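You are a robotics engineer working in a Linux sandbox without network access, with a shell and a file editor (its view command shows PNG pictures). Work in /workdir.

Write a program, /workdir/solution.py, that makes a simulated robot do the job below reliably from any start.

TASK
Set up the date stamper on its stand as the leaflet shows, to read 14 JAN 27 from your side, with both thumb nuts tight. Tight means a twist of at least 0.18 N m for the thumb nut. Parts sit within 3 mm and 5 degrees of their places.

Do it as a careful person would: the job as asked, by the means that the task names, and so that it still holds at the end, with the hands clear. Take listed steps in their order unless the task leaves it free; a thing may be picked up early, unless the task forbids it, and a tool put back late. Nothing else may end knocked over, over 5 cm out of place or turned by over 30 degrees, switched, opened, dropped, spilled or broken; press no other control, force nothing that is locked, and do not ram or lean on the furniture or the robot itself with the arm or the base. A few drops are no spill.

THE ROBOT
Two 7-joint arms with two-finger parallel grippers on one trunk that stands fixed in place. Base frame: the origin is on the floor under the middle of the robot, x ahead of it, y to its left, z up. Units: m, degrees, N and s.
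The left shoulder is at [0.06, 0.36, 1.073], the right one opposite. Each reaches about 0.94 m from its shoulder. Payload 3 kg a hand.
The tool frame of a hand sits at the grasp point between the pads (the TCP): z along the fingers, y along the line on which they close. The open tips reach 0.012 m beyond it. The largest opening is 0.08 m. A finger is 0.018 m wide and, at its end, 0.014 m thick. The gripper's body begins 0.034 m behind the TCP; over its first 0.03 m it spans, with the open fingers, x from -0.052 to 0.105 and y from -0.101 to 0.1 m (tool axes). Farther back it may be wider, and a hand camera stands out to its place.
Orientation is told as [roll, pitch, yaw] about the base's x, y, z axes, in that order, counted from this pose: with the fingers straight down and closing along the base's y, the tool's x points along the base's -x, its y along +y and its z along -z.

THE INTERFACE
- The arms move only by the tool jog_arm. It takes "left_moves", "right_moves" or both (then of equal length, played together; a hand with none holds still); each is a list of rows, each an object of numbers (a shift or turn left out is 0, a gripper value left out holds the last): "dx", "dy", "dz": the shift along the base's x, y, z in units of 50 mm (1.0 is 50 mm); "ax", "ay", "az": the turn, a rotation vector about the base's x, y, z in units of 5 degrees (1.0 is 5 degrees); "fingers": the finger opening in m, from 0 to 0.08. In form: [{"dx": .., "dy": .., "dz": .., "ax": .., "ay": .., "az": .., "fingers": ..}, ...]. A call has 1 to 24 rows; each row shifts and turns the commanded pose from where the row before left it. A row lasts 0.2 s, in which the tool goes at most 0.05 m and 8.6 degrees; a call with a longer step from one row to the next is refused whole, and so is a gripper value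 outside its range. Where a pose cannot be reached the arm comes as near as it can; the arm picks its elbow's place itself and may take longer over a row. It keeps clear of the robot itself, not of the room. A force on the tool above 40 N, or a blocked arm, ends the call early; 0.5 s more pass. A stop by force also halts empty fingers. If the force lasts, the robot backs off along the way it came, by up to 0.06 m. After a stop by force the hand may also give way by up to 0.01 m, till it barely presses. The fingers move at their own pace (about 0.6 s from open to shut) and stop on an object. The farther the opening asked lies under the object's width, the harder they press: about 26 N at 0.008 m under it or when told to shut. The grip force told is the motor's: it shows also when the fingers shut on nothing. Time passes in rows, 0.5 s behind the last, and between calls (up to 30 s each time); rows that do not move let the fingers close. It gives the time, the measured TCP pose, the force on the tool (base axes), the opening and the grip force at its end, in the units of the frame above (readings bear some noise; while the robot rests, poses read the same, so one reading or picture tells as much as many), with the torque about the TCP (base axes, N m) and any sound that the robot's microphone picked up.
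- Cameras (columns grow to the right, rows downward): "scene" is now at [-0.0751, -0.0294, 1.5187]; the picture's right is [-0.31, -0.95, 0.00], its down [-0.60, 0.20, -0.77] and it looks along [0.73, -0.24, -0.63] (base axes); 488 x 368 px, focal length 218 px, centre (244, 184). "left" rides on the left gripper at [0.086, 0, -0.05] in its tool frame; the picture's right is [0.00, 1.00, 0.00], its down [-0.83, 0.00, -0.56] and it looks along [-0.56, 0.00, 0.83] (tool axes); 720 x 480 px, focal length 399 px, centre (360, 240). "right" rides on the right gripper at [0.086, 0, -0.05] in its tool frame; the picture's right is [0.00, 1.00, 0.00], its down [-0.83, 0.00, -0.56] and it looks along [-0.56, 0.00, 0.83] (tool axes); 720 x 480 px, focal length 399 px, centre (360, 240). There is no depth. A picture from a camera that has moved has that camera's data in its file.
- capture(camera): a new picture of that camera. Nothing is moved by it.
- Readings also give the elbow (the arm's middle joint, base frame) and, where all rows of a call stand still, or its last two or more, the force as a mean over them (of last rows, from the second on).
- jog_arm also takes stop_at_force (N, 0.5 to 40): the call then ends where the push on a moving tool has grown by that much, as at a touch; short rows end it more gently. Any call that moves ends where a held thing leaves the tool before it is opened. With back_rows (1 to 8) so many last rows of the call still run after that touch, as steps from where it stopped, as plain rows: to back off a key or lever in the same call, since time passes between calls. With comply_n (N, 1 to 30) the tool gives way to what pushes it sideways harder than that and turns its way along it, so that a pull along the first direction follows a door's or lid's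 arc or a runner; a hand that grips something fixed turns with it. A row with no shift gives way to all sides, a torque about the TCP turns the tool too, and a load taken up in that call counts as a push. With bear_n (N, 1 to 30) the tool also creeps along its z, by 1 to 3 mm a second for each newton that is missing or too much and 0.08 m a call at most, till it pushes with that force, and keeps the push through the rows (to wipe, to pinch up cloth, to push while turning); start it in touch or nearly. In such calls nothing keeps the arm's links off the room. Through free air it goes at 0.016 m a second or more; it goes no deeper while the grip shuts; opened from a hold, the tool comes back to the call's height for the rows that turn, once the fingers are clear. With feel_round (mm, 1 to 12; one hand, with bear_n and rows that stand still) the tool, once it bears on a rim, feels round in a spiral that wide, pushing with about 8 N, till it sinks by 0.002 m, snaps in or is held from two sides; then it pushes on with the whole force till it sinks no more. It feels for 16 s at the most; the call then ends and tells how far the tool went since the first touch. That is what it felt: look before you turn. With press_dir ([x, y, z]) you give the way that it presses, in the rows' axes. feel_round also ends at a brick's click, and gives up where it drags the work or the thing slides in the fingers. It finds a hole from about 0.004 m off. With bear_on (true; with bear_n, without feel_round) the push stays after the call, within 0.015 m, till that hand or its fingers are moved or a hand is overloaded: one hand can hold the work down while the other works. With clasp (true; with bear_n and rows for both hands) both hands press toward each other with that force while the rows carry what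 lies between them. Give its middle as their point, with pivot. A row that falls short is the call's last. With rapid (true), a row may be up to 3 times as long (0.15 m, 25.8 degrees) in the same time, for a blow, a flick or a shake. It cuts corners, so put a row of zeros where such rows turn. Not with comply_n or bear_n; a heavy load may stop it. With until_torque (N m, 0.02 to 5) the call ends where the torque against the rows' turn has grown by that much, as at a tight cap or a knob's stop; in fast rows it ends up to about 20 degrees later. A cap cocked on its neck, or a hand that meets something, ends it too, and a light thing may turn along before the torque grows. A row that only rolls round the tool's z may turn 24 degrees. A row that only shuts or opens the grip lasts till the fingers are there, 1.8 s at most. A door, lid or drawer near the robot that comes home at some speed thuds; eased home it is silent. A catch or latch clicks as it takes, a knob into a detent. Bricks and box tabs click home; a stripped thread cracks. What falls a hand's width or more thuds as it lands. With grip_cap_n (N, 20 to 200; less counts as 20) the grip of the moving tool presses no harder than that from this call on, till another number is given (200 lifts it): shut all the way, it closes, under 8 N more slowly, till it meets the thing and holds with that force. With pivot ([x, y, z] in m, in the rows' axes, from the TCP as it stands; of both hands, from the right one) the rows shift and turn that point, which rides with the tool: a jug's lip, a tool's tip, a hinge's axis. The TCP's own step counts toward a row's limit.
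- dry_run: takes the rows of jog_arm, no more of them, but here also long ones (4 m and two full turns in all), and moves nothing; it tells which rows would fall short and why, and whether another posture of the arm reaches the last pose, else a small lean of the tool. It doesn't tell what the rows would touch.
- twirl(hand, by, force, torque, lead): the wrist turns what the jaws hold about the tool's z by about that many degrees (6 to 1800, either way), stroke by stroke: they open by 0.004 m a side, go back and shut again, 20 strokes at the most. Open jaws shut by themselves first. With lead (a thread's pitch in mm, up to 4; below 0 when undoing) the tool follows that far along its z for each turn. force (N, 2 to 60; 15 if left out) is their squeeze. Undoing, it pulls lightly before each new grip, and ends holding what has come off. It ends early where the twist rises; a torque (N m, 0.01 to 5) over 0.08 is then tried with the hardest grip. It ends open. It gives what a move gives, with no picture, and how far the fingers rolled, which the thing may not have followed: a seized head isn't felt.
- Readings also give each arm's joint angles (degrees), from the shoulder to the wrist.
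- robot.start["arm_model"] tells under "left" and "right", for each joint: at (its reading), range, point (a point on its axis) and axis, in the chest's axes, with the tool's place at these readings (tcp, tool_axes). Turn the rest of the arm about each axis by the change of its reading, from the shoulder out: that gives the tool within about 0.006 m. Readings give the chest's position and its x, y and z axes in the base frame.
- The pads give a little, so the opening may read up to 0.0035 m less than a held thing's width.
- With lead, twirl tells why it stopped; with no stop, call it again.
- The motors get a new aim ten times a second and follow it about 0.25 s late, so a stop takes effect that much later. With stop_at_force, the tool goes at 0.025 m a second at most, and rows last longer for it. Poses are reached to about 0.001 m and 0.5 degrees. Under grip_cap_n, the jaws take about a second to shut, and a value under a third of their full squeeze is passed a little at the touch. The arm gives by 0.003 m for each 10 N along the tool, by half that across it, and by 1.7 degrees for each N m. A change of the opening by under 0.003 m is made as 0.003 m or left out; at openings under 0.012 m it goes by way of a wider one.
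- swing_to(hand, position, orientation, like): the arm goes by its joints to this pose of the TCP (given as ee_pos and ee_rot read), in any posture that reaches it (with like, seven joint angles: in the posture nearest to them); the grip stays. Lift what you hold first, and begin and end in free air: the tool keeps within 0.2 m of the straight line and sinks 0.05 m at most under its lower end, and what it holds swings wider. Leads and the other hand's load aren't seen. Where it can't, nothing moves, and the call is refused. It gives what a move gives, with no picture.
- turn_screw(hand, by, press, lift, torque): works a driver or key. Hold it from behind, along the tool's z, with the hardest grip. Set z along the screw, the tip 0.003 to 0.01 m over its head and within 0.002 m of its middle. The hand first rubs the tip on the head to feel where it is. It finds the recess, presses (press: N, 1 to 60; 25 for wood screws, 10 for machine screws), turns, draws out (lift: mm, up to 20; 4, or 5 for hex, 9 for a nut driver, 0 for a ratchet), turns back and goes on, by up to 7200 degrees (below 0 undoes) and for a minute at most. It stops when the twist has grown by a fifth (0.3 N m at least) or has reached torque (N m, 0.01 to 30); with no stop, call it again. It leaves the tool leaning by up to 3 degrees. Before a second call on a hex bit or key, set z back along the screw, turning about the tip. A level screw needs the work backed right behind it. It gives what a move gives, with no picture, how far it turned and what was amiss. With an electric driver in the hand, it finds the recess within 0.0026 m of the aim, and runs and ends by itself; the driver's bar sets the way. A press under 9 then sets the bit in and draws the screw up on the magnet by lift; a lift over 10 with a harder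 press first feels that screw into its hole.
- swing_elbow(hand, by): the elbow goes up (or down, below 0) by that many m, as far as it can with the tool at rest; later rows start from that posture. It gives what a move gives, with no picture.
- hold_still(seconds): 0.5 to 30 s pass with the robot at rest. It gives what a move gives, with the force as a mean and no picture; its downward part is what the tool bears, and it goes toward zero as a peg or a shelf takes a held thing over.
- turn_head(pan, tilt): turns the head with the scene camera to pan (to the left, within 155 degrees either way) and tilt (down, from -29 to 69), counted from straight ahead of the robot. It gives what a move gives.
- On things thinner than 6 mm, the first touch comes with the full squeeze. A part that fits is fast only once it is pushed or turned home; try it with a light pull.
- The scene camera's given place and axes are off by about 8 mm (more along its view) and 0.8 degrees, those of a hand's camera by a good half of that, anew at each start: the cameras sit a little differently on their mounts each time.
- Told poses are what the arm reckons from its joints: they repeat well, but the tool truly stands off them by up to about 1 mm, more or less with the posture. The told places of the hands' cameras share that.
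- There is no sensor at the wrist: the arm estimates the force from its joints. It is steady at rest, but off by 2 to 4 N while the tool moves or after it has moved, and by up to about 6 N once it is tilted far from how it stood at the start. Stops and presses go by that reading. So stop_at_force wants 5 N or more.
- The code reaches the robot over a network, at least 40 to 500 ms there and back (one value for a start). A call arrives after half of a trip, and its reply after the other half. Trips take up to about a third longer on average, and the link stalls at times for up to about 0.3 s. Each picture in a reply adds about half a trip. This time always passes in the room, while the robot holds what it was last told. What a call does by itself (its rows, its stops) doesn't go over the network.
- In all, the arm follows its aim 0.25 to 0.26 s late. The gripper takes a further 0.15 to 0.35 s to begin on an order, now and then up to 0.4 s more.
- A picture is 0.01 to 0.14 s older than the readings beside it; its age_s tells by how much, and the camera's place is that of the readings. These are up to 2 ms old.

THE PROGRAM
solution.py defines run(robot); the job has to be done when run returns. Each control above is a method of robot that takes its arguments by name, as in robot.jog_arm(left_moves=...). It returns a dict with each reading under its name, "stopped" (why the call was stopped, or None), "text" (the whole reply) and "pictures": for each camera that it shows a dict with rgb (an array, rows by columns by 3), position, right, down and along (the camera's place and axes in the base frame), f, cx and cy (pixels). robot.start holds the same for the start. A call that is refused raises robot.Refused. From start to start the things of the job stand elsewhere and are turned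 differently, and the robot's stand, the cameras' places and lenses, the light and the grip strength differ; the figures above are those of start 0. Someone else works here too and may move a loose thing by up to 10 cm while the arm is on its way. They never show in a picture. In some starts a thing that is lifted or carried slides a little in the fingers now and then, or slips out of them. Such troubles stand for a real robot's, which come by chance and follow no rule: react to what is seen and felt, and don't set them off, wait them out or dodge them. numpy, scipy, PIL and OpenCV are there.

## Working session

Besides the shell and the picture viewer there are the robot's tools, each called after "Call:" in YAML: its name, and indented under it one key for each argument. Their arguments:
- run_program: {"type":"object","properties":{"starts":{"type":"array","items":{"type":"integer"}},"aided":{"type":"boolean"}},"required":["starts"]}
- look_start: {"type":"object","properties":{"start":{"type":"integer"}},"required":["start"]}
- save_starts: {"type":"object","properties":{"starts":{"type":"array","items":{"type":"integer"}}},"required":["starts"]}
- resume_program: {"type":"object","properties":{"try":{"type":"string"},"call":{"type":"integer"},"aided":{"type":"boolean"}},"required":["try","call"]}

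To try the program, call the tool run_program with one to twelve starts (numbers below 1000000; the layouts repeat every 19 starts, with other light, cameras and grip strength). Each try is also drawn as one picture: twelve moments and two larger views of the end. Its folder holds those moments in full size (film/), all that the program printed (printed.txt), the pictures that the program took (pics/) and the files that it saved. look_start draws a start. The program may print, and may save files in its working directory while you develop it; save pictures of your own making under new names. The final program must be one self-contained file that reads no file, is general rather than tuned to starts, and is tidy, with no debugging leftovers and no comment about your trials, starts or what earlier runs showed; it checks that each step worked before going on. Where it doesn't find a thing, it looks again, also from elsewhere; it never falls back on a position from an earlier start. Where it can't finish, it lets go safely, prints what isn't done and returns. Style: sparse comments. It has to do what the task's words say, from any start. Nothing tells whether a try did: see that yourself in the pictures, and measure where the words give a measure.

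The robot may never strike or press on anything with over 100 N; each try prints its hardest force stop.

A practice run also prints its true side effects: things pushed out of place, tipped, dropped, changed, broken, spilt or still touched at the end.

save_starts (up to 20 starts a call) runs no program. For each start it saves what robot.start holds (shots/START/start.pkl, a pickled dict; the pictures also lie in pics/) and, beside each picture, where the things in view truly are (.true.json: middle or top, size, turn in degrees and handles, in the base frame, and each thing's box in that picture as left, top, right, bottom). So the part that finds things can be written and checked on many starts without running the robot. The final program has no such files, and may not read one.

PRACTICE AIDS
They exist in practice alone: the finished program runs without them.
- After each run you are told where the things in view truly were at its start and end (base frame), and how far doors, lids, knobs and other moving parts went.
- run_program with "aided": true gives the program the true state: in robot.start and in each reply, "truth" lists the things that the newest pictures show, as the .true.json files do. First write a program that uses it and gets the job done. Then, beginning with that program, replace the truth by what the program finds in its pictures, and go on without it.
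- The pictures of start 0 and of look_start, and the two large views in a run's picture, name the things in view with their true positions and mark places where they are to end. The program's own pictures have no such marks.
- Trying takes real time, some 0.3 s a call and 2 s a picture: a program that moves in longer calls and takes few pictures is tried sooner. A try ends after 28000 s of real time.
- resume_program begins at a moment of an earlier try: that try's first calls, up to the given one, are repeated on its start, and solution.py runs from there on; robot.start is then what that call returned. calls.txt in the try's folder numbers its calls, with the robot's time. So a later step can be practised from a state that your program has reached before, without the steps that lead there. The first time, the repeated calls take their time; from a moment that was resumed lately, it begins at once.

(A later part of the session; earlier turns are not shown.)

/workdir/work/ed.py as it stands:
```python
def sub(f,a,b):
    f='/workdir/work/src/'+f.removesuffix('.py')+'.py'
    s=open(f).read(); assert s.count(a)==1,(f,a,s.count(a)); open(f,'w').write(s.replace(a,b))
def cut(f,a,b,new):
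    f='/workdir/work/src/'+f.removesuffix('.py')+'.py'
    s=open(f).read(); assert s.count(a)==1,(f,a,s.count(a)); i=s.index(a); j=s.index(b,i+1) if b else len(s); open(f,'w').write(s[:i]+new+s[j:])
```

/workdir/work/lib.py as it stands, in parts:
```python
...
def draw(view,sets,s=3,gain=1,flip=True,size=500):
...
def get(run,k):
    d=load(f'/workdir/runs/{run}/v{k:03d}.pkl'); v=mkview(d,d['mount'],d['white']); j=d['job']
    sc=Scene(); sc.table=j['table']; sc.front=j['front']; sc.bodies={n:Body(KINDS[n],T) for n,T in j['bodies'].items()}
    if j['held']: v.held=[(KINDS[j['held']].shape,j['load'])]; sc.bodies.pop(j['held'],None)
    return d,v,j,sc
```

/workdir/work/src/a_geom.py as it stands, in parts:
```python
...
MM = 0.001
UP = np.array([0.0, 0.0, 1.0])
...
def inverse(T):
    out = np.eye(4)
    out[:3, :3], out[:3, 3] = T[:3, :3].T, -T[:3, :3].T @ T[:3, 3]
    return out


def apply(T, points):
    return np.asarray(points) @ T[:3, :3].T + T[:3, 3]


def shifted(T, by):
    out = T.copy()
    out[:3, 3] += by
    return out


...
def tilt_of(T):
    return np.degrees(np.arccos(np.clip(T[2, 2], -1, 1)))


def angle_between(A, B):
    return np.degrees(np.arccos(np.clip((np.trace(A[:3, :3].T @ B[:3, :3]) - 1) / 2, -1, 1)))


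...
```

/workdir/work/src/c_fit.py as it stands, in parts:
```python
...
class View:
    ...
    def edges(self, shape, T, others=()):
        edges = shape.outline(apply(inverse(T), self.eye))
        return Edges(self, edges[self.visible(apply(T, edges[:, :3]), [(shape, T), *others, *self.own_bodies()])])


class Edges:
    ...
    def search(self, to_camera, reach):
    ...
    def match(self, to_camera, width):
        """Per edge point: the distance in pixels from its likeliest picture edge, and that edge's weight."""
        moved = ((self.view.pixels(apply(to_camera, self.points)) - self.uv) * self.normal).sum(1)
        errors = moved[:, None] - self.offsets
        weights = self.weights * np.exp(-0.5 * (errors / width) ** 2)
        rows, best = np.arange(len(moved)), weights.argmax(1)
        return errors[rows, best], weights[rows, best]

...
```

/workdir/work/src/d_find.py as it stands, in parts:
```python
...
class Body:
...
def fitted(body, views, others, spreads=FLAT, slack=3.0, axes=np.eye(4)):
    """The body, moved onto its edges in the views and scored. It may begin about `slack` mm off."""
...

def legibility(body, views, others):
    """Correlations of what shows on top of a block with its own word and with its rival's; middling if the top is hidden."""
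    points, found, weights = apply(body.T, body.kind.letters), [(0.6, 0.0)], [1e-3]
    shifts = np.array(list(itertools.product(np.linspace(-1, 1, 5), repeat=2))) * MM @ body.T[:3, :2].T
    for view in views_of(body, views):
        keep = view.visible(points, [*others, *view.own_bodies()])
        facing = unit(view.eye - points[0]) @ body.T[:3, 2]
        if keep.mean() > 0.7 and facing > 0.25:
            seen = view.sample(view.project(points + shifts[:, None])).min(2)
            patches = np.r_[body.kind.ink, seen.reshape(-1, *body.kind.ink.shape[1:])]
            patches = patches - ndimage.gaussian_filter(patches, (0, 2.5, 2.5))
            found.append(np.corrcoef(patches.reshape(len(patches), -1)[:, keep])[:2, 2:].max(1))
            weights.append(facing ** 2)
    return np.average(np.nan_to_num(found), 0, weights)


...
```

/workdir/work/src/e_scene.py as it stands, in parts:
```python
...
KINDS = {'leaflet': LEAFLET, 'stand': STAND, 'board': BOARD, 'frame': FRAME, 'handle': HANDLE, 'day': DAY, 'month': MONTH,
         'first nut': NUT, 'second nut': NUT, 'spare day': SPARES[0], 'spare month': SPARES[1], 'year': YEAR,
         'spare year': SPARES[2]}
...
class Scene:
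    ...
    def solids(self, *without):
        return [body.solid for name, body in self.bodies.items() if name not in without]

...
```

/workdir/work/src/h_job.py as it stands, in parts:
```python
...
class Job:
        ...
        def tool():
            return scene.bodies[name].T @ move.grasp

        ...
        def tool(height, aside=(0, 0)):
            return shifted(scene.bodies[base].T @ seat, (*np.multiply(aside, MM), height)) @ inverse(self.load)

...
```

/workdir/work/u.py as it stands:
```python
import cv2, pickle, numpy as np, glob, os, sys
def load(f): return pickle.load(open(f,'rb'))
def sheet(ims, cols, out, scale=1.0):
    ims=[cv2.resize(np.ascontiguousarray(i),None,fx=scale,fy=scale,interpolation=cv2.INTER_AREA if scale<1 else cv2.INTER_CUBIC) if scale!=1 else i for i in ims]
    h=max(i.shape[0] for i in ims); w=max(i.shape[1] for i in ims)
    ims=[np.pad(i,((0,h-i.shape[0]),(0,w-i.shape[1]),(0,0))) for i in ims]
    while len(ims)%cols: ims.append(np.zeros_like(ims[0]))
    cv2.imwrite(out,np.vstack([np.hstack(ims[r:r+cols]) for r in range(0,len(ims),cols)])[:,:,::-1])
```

View /workdir/work/v0.png

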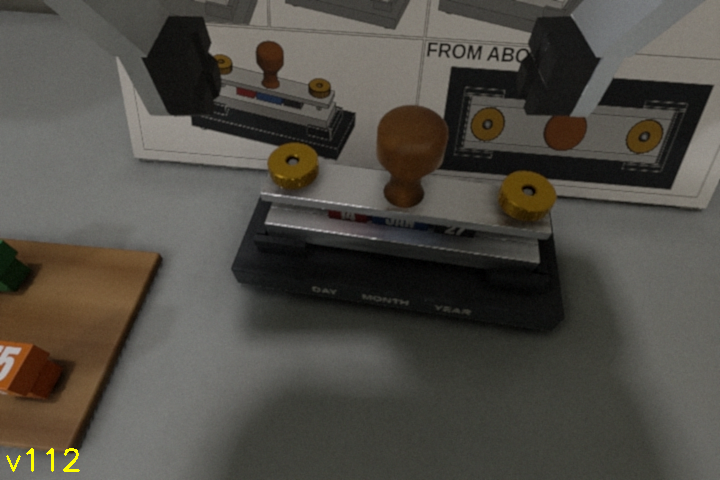

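```bash
cd /workdir/work; cat > ov2.py <<'E'
from lib import *
ims=[]
for a in sys.argv[1:]:
    run,k=a.split(':'); d,v,j,sc=get(run,int(k)); name=j['held']
    j2=load(f'/workdir/runs/{run}/v{int(k)+1:03d}.pkl')['job']
    L=j2['load'] if j2['held']==name else j['load']
    v.held=[]; b=Body(KINDS[name],v.tool@L)
    e=v.edges(*b.solid,sc.solids(name)).search(inverse(v.camera)@b.T,4)
    im=np.zeros((400,400,3),np.uint8); q=draw(v,[e],s=3,size=400,gain=1.5); im[:q.shape[0],:q.shape[1]]=q[:400,:400]; cv2.putText(im,a[-12:],(5,390),0,0.6,(255,255,0),2); ims.append(im)
sheet(ims,3,'v0.png',1)
E
python3 ov2.py 029_start71:30 029_start71:31 029_start71:32 029_start71:33 029_start71:51 029_start72:25; grep "v5[01] " ../runs/029_start71/log.txt; grep "^v3[0-3] " ../runs/029_start72/log.txt | grep -v "confirm"; cat src/c_fit.py | sed -n 1,140p
```

```text
v50     held 0.54 [-0.08 -0.02 -0.12] 0.29 0.54 [-0.11 -0.02 -0.14] 0.41
v51     held 0.54 [0.01 0.19 0.06] 0.20 0.54 [0.01 0.19 0.06] 0.20
v51     confirm frame 0.73 [-0.01 -0.23  0.  ] 0.07
v33   felt [-0.06  0.85 12.39] [0.1 1.4 2.5]
v33   felt [-0.16  0.35 12.39] [1.1 2.5 2.7]
v33   down [-0.16  0.35  9.39] [1.1 2.5 2.7]

# ---------------------------------------------------------------- pictures and edge fitting

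TOOL_DOWN = pose(pitch=180)
CAMERA_MOUNT = pose((0.086, 0, -0.05), roll=-34.29, yaw=90)
MOUNT_SPREADS = [10, 10, 10, 0.45, 0.45, 0.45]


class View:
    """A hand camera's picture. All views share `mount` and `white`, so that calibrating corrects them all."""

    def __init__(self, picture, tool, opening, mount=CAMERA_MOUNT, white=None, held=()):
        self.rgb = np.asarray(picture['rgb'])
        self.image = cv2.GaussianBlur(self.rgb.astype(np.float32), (0, 0), 0.6)
        self.f = picture['f']
        self.centre = np.array([picture['cx'], picture['cy']]) - 0.5
        self.size = np.array(self.rgb.shape[1::-1])
        self.tool, self.opening, self.mount, self.white, self.held = tool, opening, mount, white, list(held)
        self.colours = {}
        grey = self.rgb.mean(2).astype(np.float32)
        self.grain = max(0.5, 1.5 * float(np.median(abs(grey - cv2.blur(grey, (5, 5))))))

    @property
    def camera(self):
        return self.tool @ self.mount

    @property
    def eye(self):
        return self.camera[:3, 3]

    def pixels(self, seen):
        return self.centre + self.f * seen[..., :2] / np.maximum(seen[..., 2:], 1e-3)

    def project(self, points):
        return self.pixels(apply(inverse(self.camera), points))

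    def scale(self, point):
        """Pixels to the millimetre at that point."""
        return self.f * MM / np.linalg.norm(point - self.eye)

    def inside(self, uv, margin=2):
        return ((uv >= margin) & (uv <= self.size - 1 - margin)).all(-1)

    def sample(self, uv, image=None):
        flat = uv.reshape(-1, *uv.shape[-2:]) if uv.ndim > 2 else uv[None]
        out = cv2.remap(self.image if image is None else image, flat.astype(np.float32), None, cv2.INTER_LINEAR,
                        borderMode=cv2.BORDER_REPLICATE)
        return out.reshape(uv.shape[:-1] + out.shape[2:])

    def own_bodies(self):
        return [(shape, self.tool @ T) for shape, T in finger_bodies(self.opening) + self.held]

    def clear(self):
        """1 where the picture shows the room, 0 on the hand and its load."""
        mask = np.pad(np.ones(self.size[::-1] - 12, np.float32), 6)
        for shape, T in self.own_bodies():
            boxes = [list(itertools.product(*box)) for box in shape.boxes] if shape is PAD else [shape.skin]
            for points in boxes:
                cv2.fillConvexPoly(mask, cv2.convexHull(self.project(apply(T, points)).astype(np.int32)), 0)
        return mask

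    def colour(self, name):
        if name not in self.colours:
            self.colours[name] = colour_match(self.image / self.white, name)
        return self.colours[name]

    def visible(self, points, bodies):
        eye = self.eye
        keep = self.inside(self.project(points))
        for shape, T in bodies:
            back = inverse(T)
            local, local_eye = apply(back, points), apply(back, eye)
            ray = unit(local - local_eye)
            near = keep & (np.linalg.norm(np.cross(ray, shape.middle - local_eye), axis=1) < shape.radius + MM)
            if near.any():
                keep[near] = ~shape.hides(local[near], local_eye)
        return keep

    def edges(self, shape, T, others=()):
        edges = shape.outline(apply(inverse(T), self.eye))
        return Edges(self, edges[self.visible(apply(T, edges[:, :3]), [(shape, T), *others, *self.own_bodies()])])


class Edges:
    """Edge points of a body, and the edges that lie near them in a view."""

    def __init__(self, view, edges):
        self.view, self.points, self.along = view, edges[:, :3], edges[:, 3:]

    def search(self, to_camera, reach):
        view = self.view
        self.uv = view.pixels(apply(to_camera, self.points))
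        along = unit(view.pixels(apply(to_camera, self.points + 0.1 * MM * self.along)) - self.uv)
        self.normal = along[:, ::-1] * (-1, 1)
        self.offsets = np.zeros((len(self.uv), 1))
        self.weights = np.zeros((len(self.uv), 1))
        if not len(self.uv):
            return self
        across = np.arange(-int(reach) - 2, int(reach) + 3.0)
        uv = (self.uv[:, None, None] + np.arange(-3, 4.0, 1.5)[:, None, None] * along[:, None, None]
              + across[:, None] * self.normal[:, None, None])
        profile = view.sample(uv).mean(1)
        slope = np.linalg.norm(profile[:, 2:] - profile[:, :-2], axis=2) / (2 * np.sqrt(3))
        a, b, c = slope[:, :-2], slope[:, 1:-1], slope[:, 2:]
        self.offsets = across[2:-2] + np.clip(0.5 * (a - c) / np.minimum(a - 2 * b + c, -1e-6), -0.5, 0.5)
        strength = np.maximum(b - 0.3 * view.grain - 0.3, 0)
        self.weights = np.where((b >= a) & (b > c), strength / (strength + 1.5 + 0.02 * profile.mean(2)[:, 2:-2]), 0)
        return self

    def match(self, to_camera, width):
        """Per edge point: the distance in pixels from its likeliest picture edge, and that edge's weight."""
        moved = ((self.view.pixels(apply(to_camera, self.points)) - self.uv) * self.normal).sum(1)
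        errors = moved[:, None] - self.offsets
        weights = self.weights * np.exp(-0.5 * (errors / width) ** 2)
        rows, best = np.arange(len(moved)), weights.argmax(1)
        return errors[rows, best], weights[rows, best]

    def jacobian(self, to_camera):
        """How the errors change with the twelve entries of to_camera."""
        seen = apply(to_camera, self.points)
        g = np.c_[self.normal, -(self.normal * seen[:, :2]).sum(1) / seen[:, 2]] * self.view.f / seen[:, 2:]
        return (g[:, :, None] * np.c_[self.points, np.ones(len(seen))][:, None]).reshape(-1, 12)


def align(edge_sets, transforms, x, spreads, widths):
    """Moves x until the edges, placed in their cameras by transforms(x), lie on the pictures' edges.

    spreads tell how far each unknown is expected to lie from zero."""
    x = np.array(x, float)
    stiffness = 1 / np.square(spreads)
    for width in widths:
        for edges, T in zip(edge_sets, transforms(x)):
            edges.search(T, 2.5 * width + 1)
        for _ in range(3):
            now = np.array(transforms(x))
            change = np.array([np.array(transforms(x + 0.01 * e)) - now for e in np.eye(len(x))]) / 0.01
            H, g = np.diag(stiffness), stiffness * x
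            for k, edges in enumerate(edge_sets):
                errors, weights = edges.match(now[k], width)
```

View /workdir/work/v0.png

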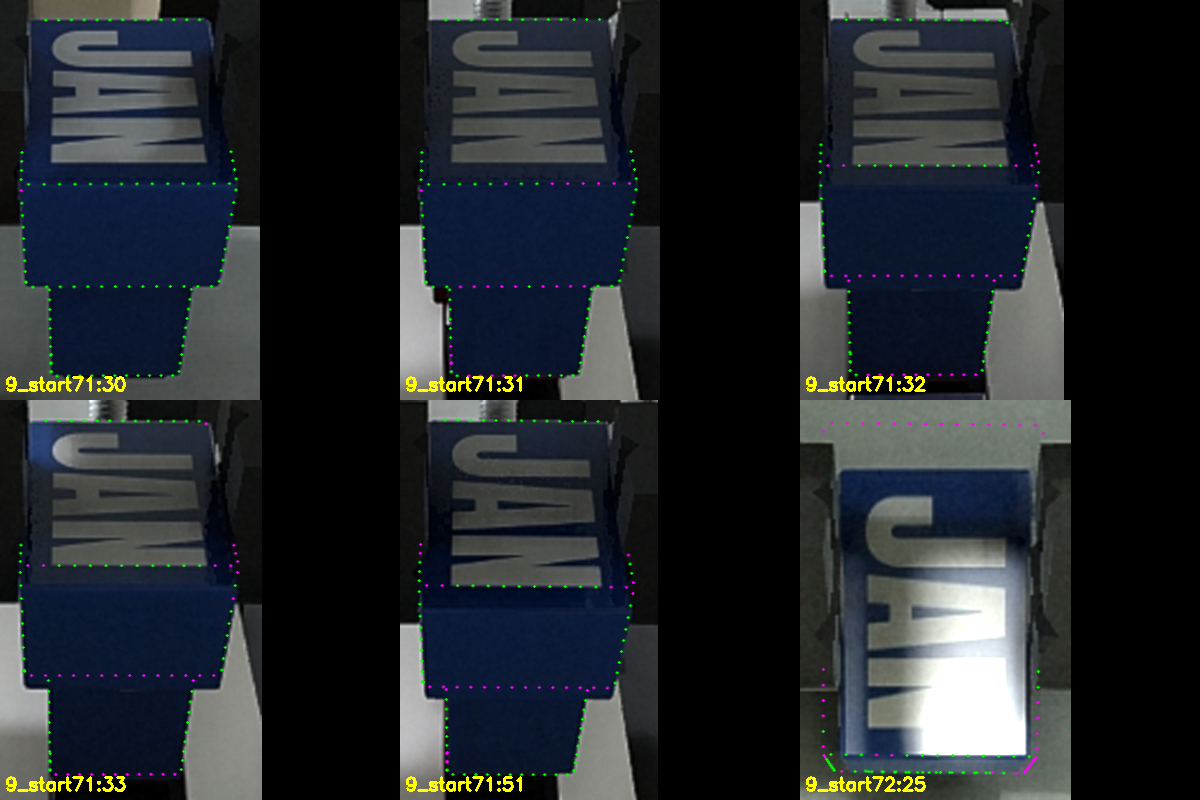

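```bash
cd /workdir/work; python3 - <<'E'
from ed import *
sub('d_find',"def legibility(body, views, others):","def legibility(body, views, others, play=1.0):")
sub('d_find',"np.linspace(-1, 1, 5), repeat=2","np.linspace(-play, play, 5), repeat=2")
E
cat > t14.py <<'E'
from lib import *
import re
def log(*a): pass
for f in sorted(glob.glob('/workdir/runs/02[4-9]*/log.txt')):
    run=f.split('/')[-2]
    for l in open(f):
        m=re.match(r'v(\d+)\s+held ([\d.]+) \[.*?\] ([\d.]+) ([\d.]+) \[(.*?)\] ([\d.]+)',l)
        if not m: continue
        k,s0,s1,ang=int(m[1]),float(m[2]),float(m[4]),float(m[6]); sh=np.linalg.norm(np.array(m[5].split(),float))
        if not (s1>s0+0.03 and (ang>2.5 or sh>1.5) or s0<0.45): continue
        d,v,j,sc=get(run,k); name=j['held']; v.held=[]; kind=KINDS[name]; T=v.tool@j['load']; others=sc.solids(name)
        H=[fitted(Body(kind,T),[v],others,(0.02,0.3,0.5,0.2,0.3,0.3),1.0,v.tool), fitted(Body(kind,T),[v],others,(0.02,0.3,4,0.2,3,0.3),4.0,v.tool)]
        H+=[fitted(Body(kind,shifted(T,-z*MM*UP)),[v],others,(0.02,0.3,2,0.2,1,0.3),2.0,v.tool) for z in (3,6,9,12)]
        print(run[-7:],k,name,f'lean {180-tilt_of(v.tool):.0f}',*[f"| {b.score:.2f}"+(f" L{legibility(b,[v],others,0.3)[0]:.2f}" if kind.ink is not None else '')+f" {((b.middle-apply(T,kind.shape.middle))/MM)[2]:.1f} {angle_between(b.T,T):.0f}°" for b in H])
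E
python3 t14.py
```

```text
start23 47 year lean 10 | 0.61 L0.89 -0.1 0° | 0.65 L0.76 -0.8 3° | 0.64 L0.78 -0.6 3° | 0.28 L0.10 -6.2 0° | 0.30 L0.03 -8.8 1° | 0.18 L0.04 -12.4 1°
start34 31 month lean 0 | 0.33 L0.20 0.2 0° | 0.70 L0.89 -4.5 1° | 0.70 L0.89 -4.5 1° | 0.70 L0.89 -4.5 1° | 0.70 L0.89 -4.5 1° | 0.37 L-0.03 -11.4 0°
start51 15 day lean 25 | 0.64 L0.60 -0.2 0° | 0.72 L0.60 -2.1 8° | 0.59 L0.60 -0.1 0° | 0.33 L0.60 -3.3 0° | 0.15 L0.60 -10.4 0° | 0.18 L0.60 -12.7 0°
start61 48 year lean 10 | 0.58 L0.90 0.1 0° | 0.62 L0.77 -0.6 3° | 0.62 L0.79 -0.4 2° | 0.27 L0.01 -7.2 0° | 0.26 L0.09 -8.3 0° | 0.15 L0.24 -12.8 0°
start61 71 first nut lean 1 | 0.10 -0.3 0° | 0.66 -3.0 1° | 0.66 -3.1 1° | 0.66 -3.1 1° | 0.30 -10.9 2° | 0.30 -10.9 2°
start64 31 month lean 0 | 0.34 L0.05 0.6 0° | 0.57 L0.70 -3.3 1° | 0.57 L0.73 -3.2 1° | 0.56 L0.34 -3.8 2° | 0.37 L-0.16 -9.0 0° | 0.31 L-0.17 -14.4 2°
start44 15 year lean 0 | 0.53 L0.91 0.1 0° | 0.59 L0.71 -0.7 3° | 0.59 L0.74 -0.6 2° | 0.29 L0.19 -5.1 0° | 0.18 L-0.21 -9.7 0° | 0.21 L-0.02 -12.4 1°
start63 19 day lean 0 | 0.42 L-0.02 -0.2 0° | 0.66 L0.92 -3.7 1° | 0.66 L0.92 -3.6 1° | 0.66 L0.92 -3.6 1° | 0.45 L0.34 -9.1 0° | 0.32 L-0.27 -12.0 1°
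start63 39 month lean 1 | 0.33 L-0.03 0.3 0° | 0.69 L0.89 -3.9 0° | 0.69 L0.89 -3.9 0° | 0.69 L0.89 -3.9 0° | 0.41 L-0.10 -10.9 3° | 0.40 L-0.13 -11.8 1°
start68 100 handle lean 0 | 0.31 -1.0 1° | 0.66 -3.6 2° | 0.66 -3.6 2° | 0.66 -3.5 2° | 0.66 -3.5 2° | 0.19 -9.8 1°
start70 161 first nut lean 0 | 0.48 -0.6 0° | 0.60 0.3 5° | 0.50 -0.4 2° | 0.29 -8.8 1° | 0.29 -8.8 1° | 0.28 -9.4 1°
start71 32 month lean 0 | 0.40 L0.09 -0.7 0° | 0.52 L0.18 -2.9 5° | 0.59 L0.92 -3.5 1° | 0.59 L0.91 -3.5 1° | 0.36 L0.10 -9.2 0° | 0.28 L0.26 -12.0 1°
start71 77 year lean 40 | 0.37 L0.76 0.0 0° | 0.38 L0.67 2.3 7° | 0.40 L0.75 -2.0 0° | 0.37 L0.74 -3.7 2° | 0.27 L0.56 -7.5 1° | 0.25 L0.32 -10.2 1°
start72 25 month lean 40 | 0.36 L-0.04 -0.4 0° | 0.37 L-0.04 -0.5 1° | 0.42 L-0.08 -3.1 1° | 0.42 L0.03 -5.8 1° | 0.41 L0.24 -8.4 1° | 0.43 L0.47 -11.0 1°
start74 72 handle lean 11 | 0.43 0.0 0° | 0.44 0.2 1° | 0.41 0.0 1° | 0.27 -2.2 1° | 0.21 -13.4 0° | 0.21 -13.1 0°
```

```bash
cd /workdir/work; wc -l src/*.py; cat src/h_job.py
```

```text
  181 src/a_geom.py
  111 src/b_parts.py
  173 src/c_fit.py
  164 src/d_find.py
  253 src/e_scene.py
  208 src/f_plan.py
  127 src/g_hand.py
  477 src/h_job.py
 1694 total


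# ---------------------------------------------------------------- the job

# Places of the tool (x, y, z, pitch, yaw) from which the table is looked over.
SURVEY = [(0.6, -0.58, 0.96, 12, 0), (0.6, -0.33, 0.96, 12, 0), (0.6, -0.08, 0.96, 12, 0), (0.7, -0.2, 0.96, 0, 80),
          (0.74, -0.08, 0.98, 0, 0), (0.74, -0.33, 0.98, 0, 0), (0.74, -0.58, 0.98, 0, 0), (0.7, -0.38, 0.96, 0, -80)]
SECOND_SURVEY = [(0.66, -0.68, 0.94, 0, 0), (0.66, -0.46, 0.94, 0, 0), (0.66, -0.24, 0.94, 0, 0), (0.66, 0.0, 0.94, 0, 0),
                 (0.68, -0.05, 0.96, 0, 100), (0.72, -0.25, 0.96, 0, 180), (0.72, -0.5, 0.96, 0, 180), (0.68, -0.55, 0.96, 0, -70)]
LEFT_SURVEY = [(0.58, 0.12, 0.97, 6, -60), (0.6, 0.04, 0.96, 12, 0), (0.64, 0.0, 0.96, 0, -40), (0.6, -0.06, 0.96, 0, -80),
               (0.56, -0.1, 0.96, 6, -10)]
NUT_GRIP, NUT_OPENING, PITCH = 17.5 * MM, 38 * MM, 1.0 * MM
TIGHT, THINNEST = 0.18, 2 * MM
ROUNDS, PATIENCE = 30, 4


class Job:
    def __init__(self, robot):
        self.scene = Scene()
        self.right, self.left = Hand(robot, 'right'), Hand(robot, 'left')
        self.hand, self.held, self.load = self.right, None, None
        self.tight, self.round = set(), 0

    # ------------------------------------------------------------ seeing

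    def views_from(self, places):
        """Pictures from about those places, a little differently in each round."""
        views, vary = [], (0, 1, -1)[self.round % 3]
        for x, y, z, pitch, yaw in places:
            tool = pose((x - 0.015 * abs(vary), y + 0.015 * vary, z), pitch=pitch, yaw=yaw + 8 * vary) @ TOOL_DOWN
            self.travel(tool, None if self.held else 0.08)
            views.append(self.hand.look())
            views[-1].held = [(KINDS[self.held].shape, self.load)] if self.held else []
        return views

    def seat_camera(self, views):
        pads = pad_edges(views)
        seat = seat_camera(pads)
        self.hand.mount[:], self.hand.white[:] = nudged(CAMERA_MOUNT, seat), table_colour(views, self.scene.table)
        self.hand.calibrated = True
        log(self.hand.side, 'camera', seat, self.hand.white)  #dbg
        return pads, seat

    def first_stock(self, views):
        """Calibrates the right camera on its fingers and on the larger things, and finds everything."""
        scene = self.scene
        pads, seat = self.seat_camera(views)
        sweep = Sweep(views, *WORKPLACE)
        for name in 'stand', 'board', 'frame', 'handle':
            scene.search(name, sweep, plainly=True)
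        self.hand.mount[:] = calibrate(scene, views, pads, seat)
        scene.bodies.clear()
        sweep.cache.clear()
        scene.find_front(sweep)
        scene.take_stock(views)
        self.hand.mount[:] = calibrate(scene, views, pads, seat)

    def look_round(self):
        """Brings the picture of the table up to date, with the hands empty."""
        self.withdraw()
        if self.hand is self.left and self.held:
            self.set_down()
        self.use(self.right)
        views = self.views_from(SURVEY)
        if self.right.calibrated:
            self.scene.take_stock(views, self.held)
        else:
            self.first_stock(views)
        if self.missing(SURE):
            self.scene.take_stock(views + self.views_from(SECOND_SURVEY), self.held)
        if self.held:
            self.set_down()
        dump(self.scene)  #dbg
        if self.missing():
            raise Stuck('not found: ' + ', '.join(self.missing()))

    def missing(self, least=0.0):
        seen = [name for name, body in self.scene.bodies.items() if body.score >= least]
        return [name for name in ('stand', 'leaflet', *SEATS) if name not in seen and name != self.held]

    def look(self):
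        """A picture, from which the pose of the held part in the fingers is corrected."""
        view = self.hand.look()
        if self.held:
            body, others = Body(KINDS[self.held], view.tool @ self.load), self.scene.solids(self.held)
            seen = fitted(body, [view], others, (0.02, 0.3, 0.5, 0.2, 0.3, 0.3), 1.0, view.tool)
            slid = fitted(body, [view], others, (0.02, 0.3, 4, 0.2, 3, 0.3), 4.0, view.tool)
            log('    held', seen.score, (inverse(view.tool) @ seen.T - self.load)[:3, 3] / MM, angle_between(seen.T, body.T), slid.score, (inverse(view.tool) @ slid.T - self.load)[:3, 3] / MM, angle_between(slid.T, body.T))  #dbg
            seen = slid if slid.score > seen.score + 0.1 else seen
            if seen.score < LIKELY:
                raise Surprise(f'the {self.held} has slipped in the fingers')
            self.load = inverse(view.tool) @ seen.T
            view.held = [(body.kind.shape, self.load)]
        return view

    def sight(self, name, slack=3.0, askew=False):
        """Corrects a thing's pose from close by, and makes sure that it has stayed about where it was."""
        before = self.scene.bodies[name]
        if not self.scene.confirm(name, [self.look()], slack, askew=askew):
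            self.scene.doubted.append(before.middle)
            raise Surprise(f'the {name} is not where it was')
        now = self.scene.bodies[name]
        if np.linalg.norm(now.middle - before.middle) > 8 * MM or name not in NUTS and angle_between(now.T, before.T) > 15:
            raise Surprise(f'the {name} has moved')

    # ------------------------------------------------------------ moving

    def load_points(self):
        return apply(self.load, KINDS[self.held].shape.skin) if self.held else np.zeros((0, 3))

    def travel(self, target, opening=None):
        """Goes up, across and down, no higher than the things on the way ask. A load stays low while it can."""
        hand = self.hand
        relief = self.scene.relief(8 * MM, cautious=True)
        if np.linalg.norm((target - hand.aim)[:2, 3]) > 20 * MM:
            relief.z = np.maximum(relief.z, self.scene.table + (28 if self.held else 48) * MM)
        way = np.array([hand.aim, *hand.path(hand.aim, target, 6 * MM, 3)])
        gaps = hand.gaps(way, max(hand.opening, opening or 0), [relief], self.load_points())[0]
        heights = way[:, 2, 3] - gaps + 12 * MM
        low = max(heights[0], hand.aim[2, 3])
        free = np.argmax(heights > low + 4 * MM) - 3
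        if self.held and free > 0 and np.linalg.norm((way[free] - hand.aim)[:2, 3]) > 40 * MM:
            hand.rise(low)
            hand.move(at_height(way[free], low), step=0.03)
            self.travel(target)
        elif gaps.min() > 8 * MM:
            hand.move(target, opening)
        else:
            hand.rise(heights.max())
            hand.move(at_height(target, max(heights.max(), target[2, 3])), opening, 0.03 if self.held else 0.045)
            if heights.max() > target[2, 3]:
                hand.move(target, step=0.02)

    def still_holding(self):
        if self.held:
            self.hand.jog([STILL] * 6)
            self.held = self.held if self.hand.opening > THINNEST else None
        return self.held is not None

    def withdraw(self):
        """Lets go of what is not carried, and rises clear of the table."""
        hand = self.hand
        if not self.still_holding() and THINNEST < hand.opening < 0.07:
            hand.grip(hand.opening + LEAST_GAP)
        hand.move(at_height(hand.tool, max(0.88, hand.tool[2, 3])), step=0.02)

    def use(self, hand):
        """Parks the other arm, and has this one's camera ready."""
        if hand is not self.hand:
            self.travel(self.hand.home)
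            self.hand = hand
        if hand is self.left and not hand.calibrated:
            self.seat_camera(self.views_from(LEFT_SURVEY))

    def above(self, tool, name):
        """The tool raised till its fingers are well over the thing."""
        top = apply(self.scene.bodies[name].T, KINDS[name].shape.skin)[:, 2].max()
        return shifted(tool, UP * max(top + 28 * MM - tool[2, 3], 20 * MM))

    # ------------------------------------------------------------ handling

    def seize(self, name, move):
        hand, scene = self.hand, self.scene

        def tool():
            return scene.bodies[name].T @ move.grasp

        relief = scene.relief(4 * MM, name)
        opening = next((w for w in move.width + np.array([26, 20, 14]) * MM
                        if hand.gaps(tool()[None], w, [relief])[0, 0] > MM), move.width + 2 * LEAST_GAP)
        hand.shunned.append((tool(), 4))
        self.travel(self.above(tool(), name), opening)
        self.sight(name, askew=tilt_of(scene.bodies[name].T) > 3)
        hand.move(self.above(tool(), name))
        hand.descend(tool(), name, 4 * MM)
        self.sight(name)
        hand.move(tool())
        hand.grip(0)
        log('  grip', hand.opening / MM, hand.reply[hand.side + '_finger_force'], hand.force)  #dbg

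    def rescue(self, name, move):
        """Brings a part into the open, where it has to be found anew."""
        hand = self.hand
        self.seize(name, move)
        self.held, self.load = name, inverse(hand.tool) @ self.scene.bodies.pop(name).T
        hand.move(shifted(hand.aim, 0.09 * UP), step=12 * MM)
        if self.still_holding():
            self.set_down()
        self.scene.bodies.pop(name, None)
        raise Surprise(f'the {name} was hemmed in')

    def pick(self, name, move):
        hand, scene = self.hand, self.scene
        self.seize(name, move)
        body = fitted(scene.bodies[name], [hand.look()], scene.solids(name), slack=2)
        log('  in hand', body.score, (move.grasp @ inverse(hand.tool) @ body.T)[:3, 3] / MM, angle_between(body.T @ move.grasp, hand.tool))  #dbg
        if abs(hand.opening - move.width) > 4.5 * MM or body.score < LIKELY:
            raise Surprise(f'the fingers missed the {name}')
        del scene.bodies[name], hand.shunned[-1]
        self.held, self.load, grasp = name, inverse(hand.tool) @ body.T, hand.aim
        try:
            hand.move(shifted(grasp, 15 * MM * UP), step=8 * MM)
            self.look()
        except Surprise:
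            if self.still_holding():
                hand.feel(grasp)
            self.held, scene.bodies[name] = None, body
            raise

    def let_go(self, name, place):
        """Opens and rises, and sees whether the part has come to rest at that place."""
        hand = self.hand
        hand.grip(hand.opening + 2 * LEAST_GAP)
        self.held, self.scene.bodies[name] = None, Body(KINDS[name], place)
        hand.move(self.above(hand.aim, name), step=12 * MM)
        self.sight(name, askew=True)

    def put_down(self, tool, place, leeway=14 * MM):
        hand, shape = self.hand, KINDS[self.held].shape
        self.travel(shifted(tool, (leeway + 4 * MM) * UP))
        lowest = apply(tool, np.r_[self.load_points(), FINGER * (1, 0, 1)])[:, 2].min()
        if hand.feel(shifted(tool, (self.scene.table - lowest - 3 * MM) * UP)) > leeway:
            raise Surprise(f'something is in the way of the {self.held}')
        log('  down', (hand.tool - tool)[:3, 3] / MM, hand.force)  #dbg
        self.let_go(self.held, shifted(place, (apply(hand.tool @ self.load, shape.middle) - apply(place, shape.middle)) * (1, 1, 0)))

    def set_down(self):
        """Puts the held part on a free spot of the table, tilted as it is."""
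        hand, scene, load = self.hand, self.scene, self.load_points()
        tools = []
        for spot in scene.free_spots(self.held, hand.tool[:3, 3], [hand.shoulder]):
            for yaw in range(0, 360, 15):
                points = apply(pose(yaw=yaw) @ hand.aim, load)
                tools.append(shifted(pose(yaw=yaw) @ hand.aim, np.r_[spot - points[:, :2].mean(0), scene.table - points[:, 2].min()]))
        tools = np.reshape(tools, (-1, 4, 4))
        gaps = hand.gaps(tools, hand.opening + 2 * LEAST_GAP, [scene.relief(m * MM, cautious=True) for m in (3, 12, 25)], load)
        costs = np.where(gaps[0] > -3 * MM, hand.strain(tools) + (gaps < -3 * MM).sum(0) + abs(hand.twist(tools)) / 200, np.inf)
        if not np.isfinite(costs).any():
            raise Surprise(f'there is no room to put the {self.held} down')
        self.put_down(tools[costs.argmin()], tools[costs.argmin()] @ self.load, leeway=0.07)

    def insert(self, goal):
        """Brings the held part home, trying a little aside where it catches."""
        hand, scene, name = self.hand, self.scene, self.held
        base, entry = SEATS[name].base, SEATS[name].entry * MM
        depth, arc = 0, 0
        if name in NUTS:
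            depth = THREAD_START
            start, arc = hand.free_arc(goal[:3, 3] + (depth + NUT_GRIP) * UP, NUT_OPENING, scene.relief(8 * MM, cautious=True))
            goal = pose(goal[:3, 3], yaw=heading((start @ self.load)[:, 0]))
        seat = inverse(scene.bodies[base].T) @ goal

        def tool(height, aside=(0, 0)):
            return shifted(scene.bodies[base].T @ seat, (*np.multiply(aside, MM), height)) @ inverse(self.load)

        self.travel(tool(entry + 15 * MM))
        self.sight(base)
        for aside in (0, 0), (0, 0), (0.7, 0), (-0.7, 0), (0, 0.7), (0, -0.7):
            hand.move(tool(entry + 3 * MM, aside), step=8 * MM)
            self.sight(base, slack=1.5)
            hand.move(tool(entry + 1.5 * MM, aside), step=8 * MM)
            hand.feel(tool(depth - 3.5 * MM, aside))
            log('  sunk', (hand.tool - tool(depth))[:3, 3] / MM, hand.force)  #dbg
            home = hand.tool[2, 3] - tool(depth)[2, 3] < 2 * MM
            if name in NUTS:
                self.start_thread(home, arc)
            if home or name in NUTS:
                break
        else:
            raise Surprise(f'the {name} does not go home')
        self.let_go(name, shifted(scene.bodies[base].T @ seat, (depth - PITCH * arc / 360) * UP))
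        if not scene.sits(name):
            raise Surprise(f'the {name} does not sit right')

    def start_thread(self, centred, arc):
        """A nut that has touched its stud is never lifted again: the stamper might come with it."""
        hand, self.held = self.hand, None
        if not centred:
            hand.jog([STILL] * 3, bear_n=10, feel_round=4)
            log('  felt round', hand.reply['text'][:600], (hand.tool - hand.aim)[:3, 3] / MM)  #dbg
            hand.aim = hand.tool
        hand.grip(0)
        hand.play(sink(3 * MM) + roll(arc, 12) + [STILL])

    def plan(self, name, goals, direct=True):
        """The next move for a part, of those that the robot confirms to be in reach."""
        for _ in range(8):
            move = plan_move(self.scene, name, goals, self.right, self.left, direct)
            if move is None and direct:
                move = plan_rescue(self.scene, name, (self.right, self.left))
            if move is None:
                return None
            self.use(move.arm)
            tool = self.scene.bodies[name].T @ move.grasp
            over, beyond = shifted(tool, 0.06 * UP), shifted(move.tool, 0.04 * UP)
            if not move.arm.reaches([over, tool]):
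                move.arm.shunned.append((tool, np.inf))
            elif not move.arm.reaches([over, beyond, move.tool]):
                move.arm.shunned.append((move.tool, np.inf))
            else:
                return move
        return None

    def carry(self, name, move):
        log(name.upper(), move.cost, move.arm.side, 'lean', 180 - tilt_of(self.scene.bodies[name].T @ move.grasp), 180 - tilt_of(move.tool), 'seat' if move.final else 'RESCUE' if move.place is None else move.place[:3, 3])  #dbg
        if move.place is None:
            return self.rescue(name, move)
        self.pick(name, move)
        if move.final:
            self.insert(move.place)
        else:
            self.put_down(move.tool, move.place)

    def move_aside(self, name, goals):
        move = self.plan(name, goals, direct=False)
        if move:
            self.carry(name, move)

    def uncover(self):
        """Takes the handle off a block that does not sit, and the blocks too off a frame that does not."""
        scene = self.scene
        if not all(map(scene.sits, BLOCKS)) and not any(map(scene.lies_on_frame, NUTS)):
            for name in ['handle'] if scene.sits('frame') else ['handle', *BLOCKS]:
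                if scene.lies_on_frame(name):
                    self.move_aside(name, scene.goals(name))

    def prepare(self):
        """Moves those parts to a roomier place that the growing stamper would hem in."""
        for name in SEATS:
            future = copy.copy(self.scene)
            future.bodies = dict(self.scene.bodies)
            for earlier in itertools.takewhile(lambda part: part != name, SEATS):
                if not future.sits(earlier):
                    future.bodies[earlier] = Body(KINDS[earlier], future.goals(earlier)[0])
            if not self.scene.sits(name) and plan_move(future, name, future.goals(name), self.right, self.left) is None:
                self.move_aside(name, future.goals(name))

    def fit(self, name):
        for _ in range(6):
            if self.scene.sits(name):
                return
            move = self.plan(name, self.scene.goals(name))
            if move is None:
                raise Stuck(f'there is no way to take the {name} to its place')
            self.carry(name, move)
        raise Surprise(f'the {name} is not in its place')

    # ------------------------------------------------------------ the nuts

    def straddle(self, name, descent=0.0):
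        """Sets the open fingers round a nut on its stud; tells how far they can roll from there."""
        hand, scene = self.hand, self.scene
        point = scene.bodies[name].T[:3, 3] + NUT_GRIP * UP
        start, arc = hand.free_arc(point - descent * UP, NUT_OPENING, scene.relief(8 * MM, name, cautious=True))
        if arc < 30:
            raise Surprise(f'there is no room to turn the {name}')
        start = shifted(start, descent * UP)
        if np.linalg.norm((start - hand.aim)[:3, 3]) > 5 * MM or angle_between(start, hand.aim) > 5:
            self.travel(shifted(start, 22 * MM * UP), NUT_OPENING)
            self.sight('frame')
        hand.descend(shifted(start, scene.bodies[name].T[:3, 3] + NUT_GRIP * UP - point), name)
        return arc

    def gauge(self, name, arc):
        """Finds a nut on its stud from both ends of a roll; tells its height over its seat."""
        hand, scene = self.hand, self.scene
        views = [hand.look()]
        hand.play(roll(min(arc, 90)) + [STILL] * 2)
        views.append(hand.look())
        hand.play(roll(-min(arc, 90)))
        nut = max((fitted(Body(NUT, shifted(scene.bodies[name].T, z * MM * UP)), views, scene.solids(name),
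                          (1.5, 1.5, 2, 0.02, 0.02, 0.02), 1.5) for z in (0, 2, -2, 4)), key=lambda body: body.score)
        if nut.score < LIKELY or not scene.confirm('frame', views, 1.5):
            raise Surprise(f'the {name} is not on its stud')
        scene.bodies[name] = nut
        log('  gauge', nut.score, nut.T[:3, 3] / MM, 'over seat', (nut.T - scene.goals(name)[0])[2, 3] / MM, 'arc', arc)  #dbg
        return (nut.T - scene.goals(name)[0])[2, 3]

    def run_down(self, name):
        """Turns a nut down till it all but meets the plate; any farther would tip the handle while the other is off."""
        hand, scene = self.hand, self.scene
        arc = self.straddle(name)
        for _ in range(6):
            descent = min(self.gauge(name, arc) - 0.5 * MM, 4.5 * MM)
            if descent < 0.4 * MM:
                return
            arc = self.straddle(name, descent)
            strokes = int(np.ceil(descent / PITCH * 360 / arc))
            for _ in range(strokes):
                angle = descent / PITCH * 360 / strokes
                hand.play([{'fingers': 0.0}] + sink(3 * MM + descent / strokes) + roll(angle) + [STILL] + sink(-3 * MM)
                          + [{'fingers': NUT_OPENING}] + roll(-angle))
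            scene.bodies[name].T = shifted(scene.bodies[name].T, -descent * UP)
        raise Surprise(f'the {name} does not run down')

    def stroke(self, name, angle, steps):
        """One turn of a nut at full grip, bearing down so that the frame stays in its cradles.

        Tells whether the pads slipped, which lets the hand sink, and the greatest twist that was read."""
        hand = self.hand
        hand.play([{'fingers': 0.0}] + sink(6 * MM))
        if abs(hand.opening - 26 * MM) > 4.5 * MM:
            raise Surprise(f'the fingers missed the {name}')
        height = hand.tool[2, 3]
        loaded = hand.torques(angle, steps, 4)
        sunk = height - hand.tool[2, 3]
        hand.play(sink(-6 * MM) + [{'fingers': NUT_OPENING}])
        idle = np.mean(hand.torques(-angle, max(1, steps // 3), 15))
        log('  stroke', np.array(loaded) - idle, 'sunk', sunk / MM, hand.reply[hand.side + '_finger_force'])  #dbg
        return sunk > 1.8 * MM, max(loaded) - idle

    def tighten(self, name):
        self.tight.discard(name)
        self.gauge(name, self.straddle(name))
        angle, slipped = min(self.straddle(name), 45), False
        for _ in range(24):
            measuring = slipped
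            slipped, twist = self.stroke(name, angle, 12 if measuring else 1)
            if measuring and slipped and twist >= TIGHT:
                self.tight.add(name)
                return
        raise Surprise(f'the {name} does not get tight')

    # ------------------------------------------------------------ the whole

    def inspect(self, names):
        scene = self.scene
        x, y, _ = scene.bodies['stand'].middle
        views = self.views_from([(x - 0.04, y + side * 0.04, scene.table + 0.17, 0, side * 35) for side in (-1, 0, 1)])
        for name in 'stand', 'frame', *names:
            if not scene.confirm(name, views, askew=name in SEATS) or name in SEATS and not scene.sits(name):
                raise Surprise(f'the {name} has left its place')

    def assemble(self):
        self.uncover()
        self.prepare()
        for name in SEATS:
            if name == 'handle' and not self.scene.sits(name):
                self.inspect(BLOCKS)
            self.fit(name)
            if name in NUTS:
                self.use(self.right)
                self.run_down(name)
        for name in NUTS[1], NUTS[0], NUTS[1]:
            self.tighten(name)
        self.inspect(['handle', *NUTS])

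    def leave(self):
        """Puts down what is still held, and parks the arm."""
        for step in self.withdraw, lambda: self.held and self.set_down(), self.withdraw, lambda: self.travel(self.hand.home):
            with contextlib.suppress(Surprise):
                step()

    def work(self):
        self.left.move(self.left.home)
        stuck = 0
        for self.round in range(ROUNDS):
            try:
                self.look_round()
                return self.assemble()
            except (Surprise, self.hand.robot.Refused) as surprise:
                print('Trouble:', surprise)
                log('SURPRISE', surprise)  #dbg
                stuck = stuck + 1 if isinstance(surprise, Stuck) else 0
                if stuck == PATIENCE:
                    return
                if self.round >= MAX_ROUNDS: break  #dbg


def run(robot):
    job = Job(robot)
    before(job)  #dbg
    job.work()
    job.leave()
    undone = [f'the {name} is not seated' for name in SEATS if not job.scene.sits(name)]
    undone += [f'the {name} is not tight' for name in NUTS if name not in job.tight]
    print('Not done: ' + '; '.join(undone) if undone else 'The stamper is set up, and both nuts are tight.')
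```

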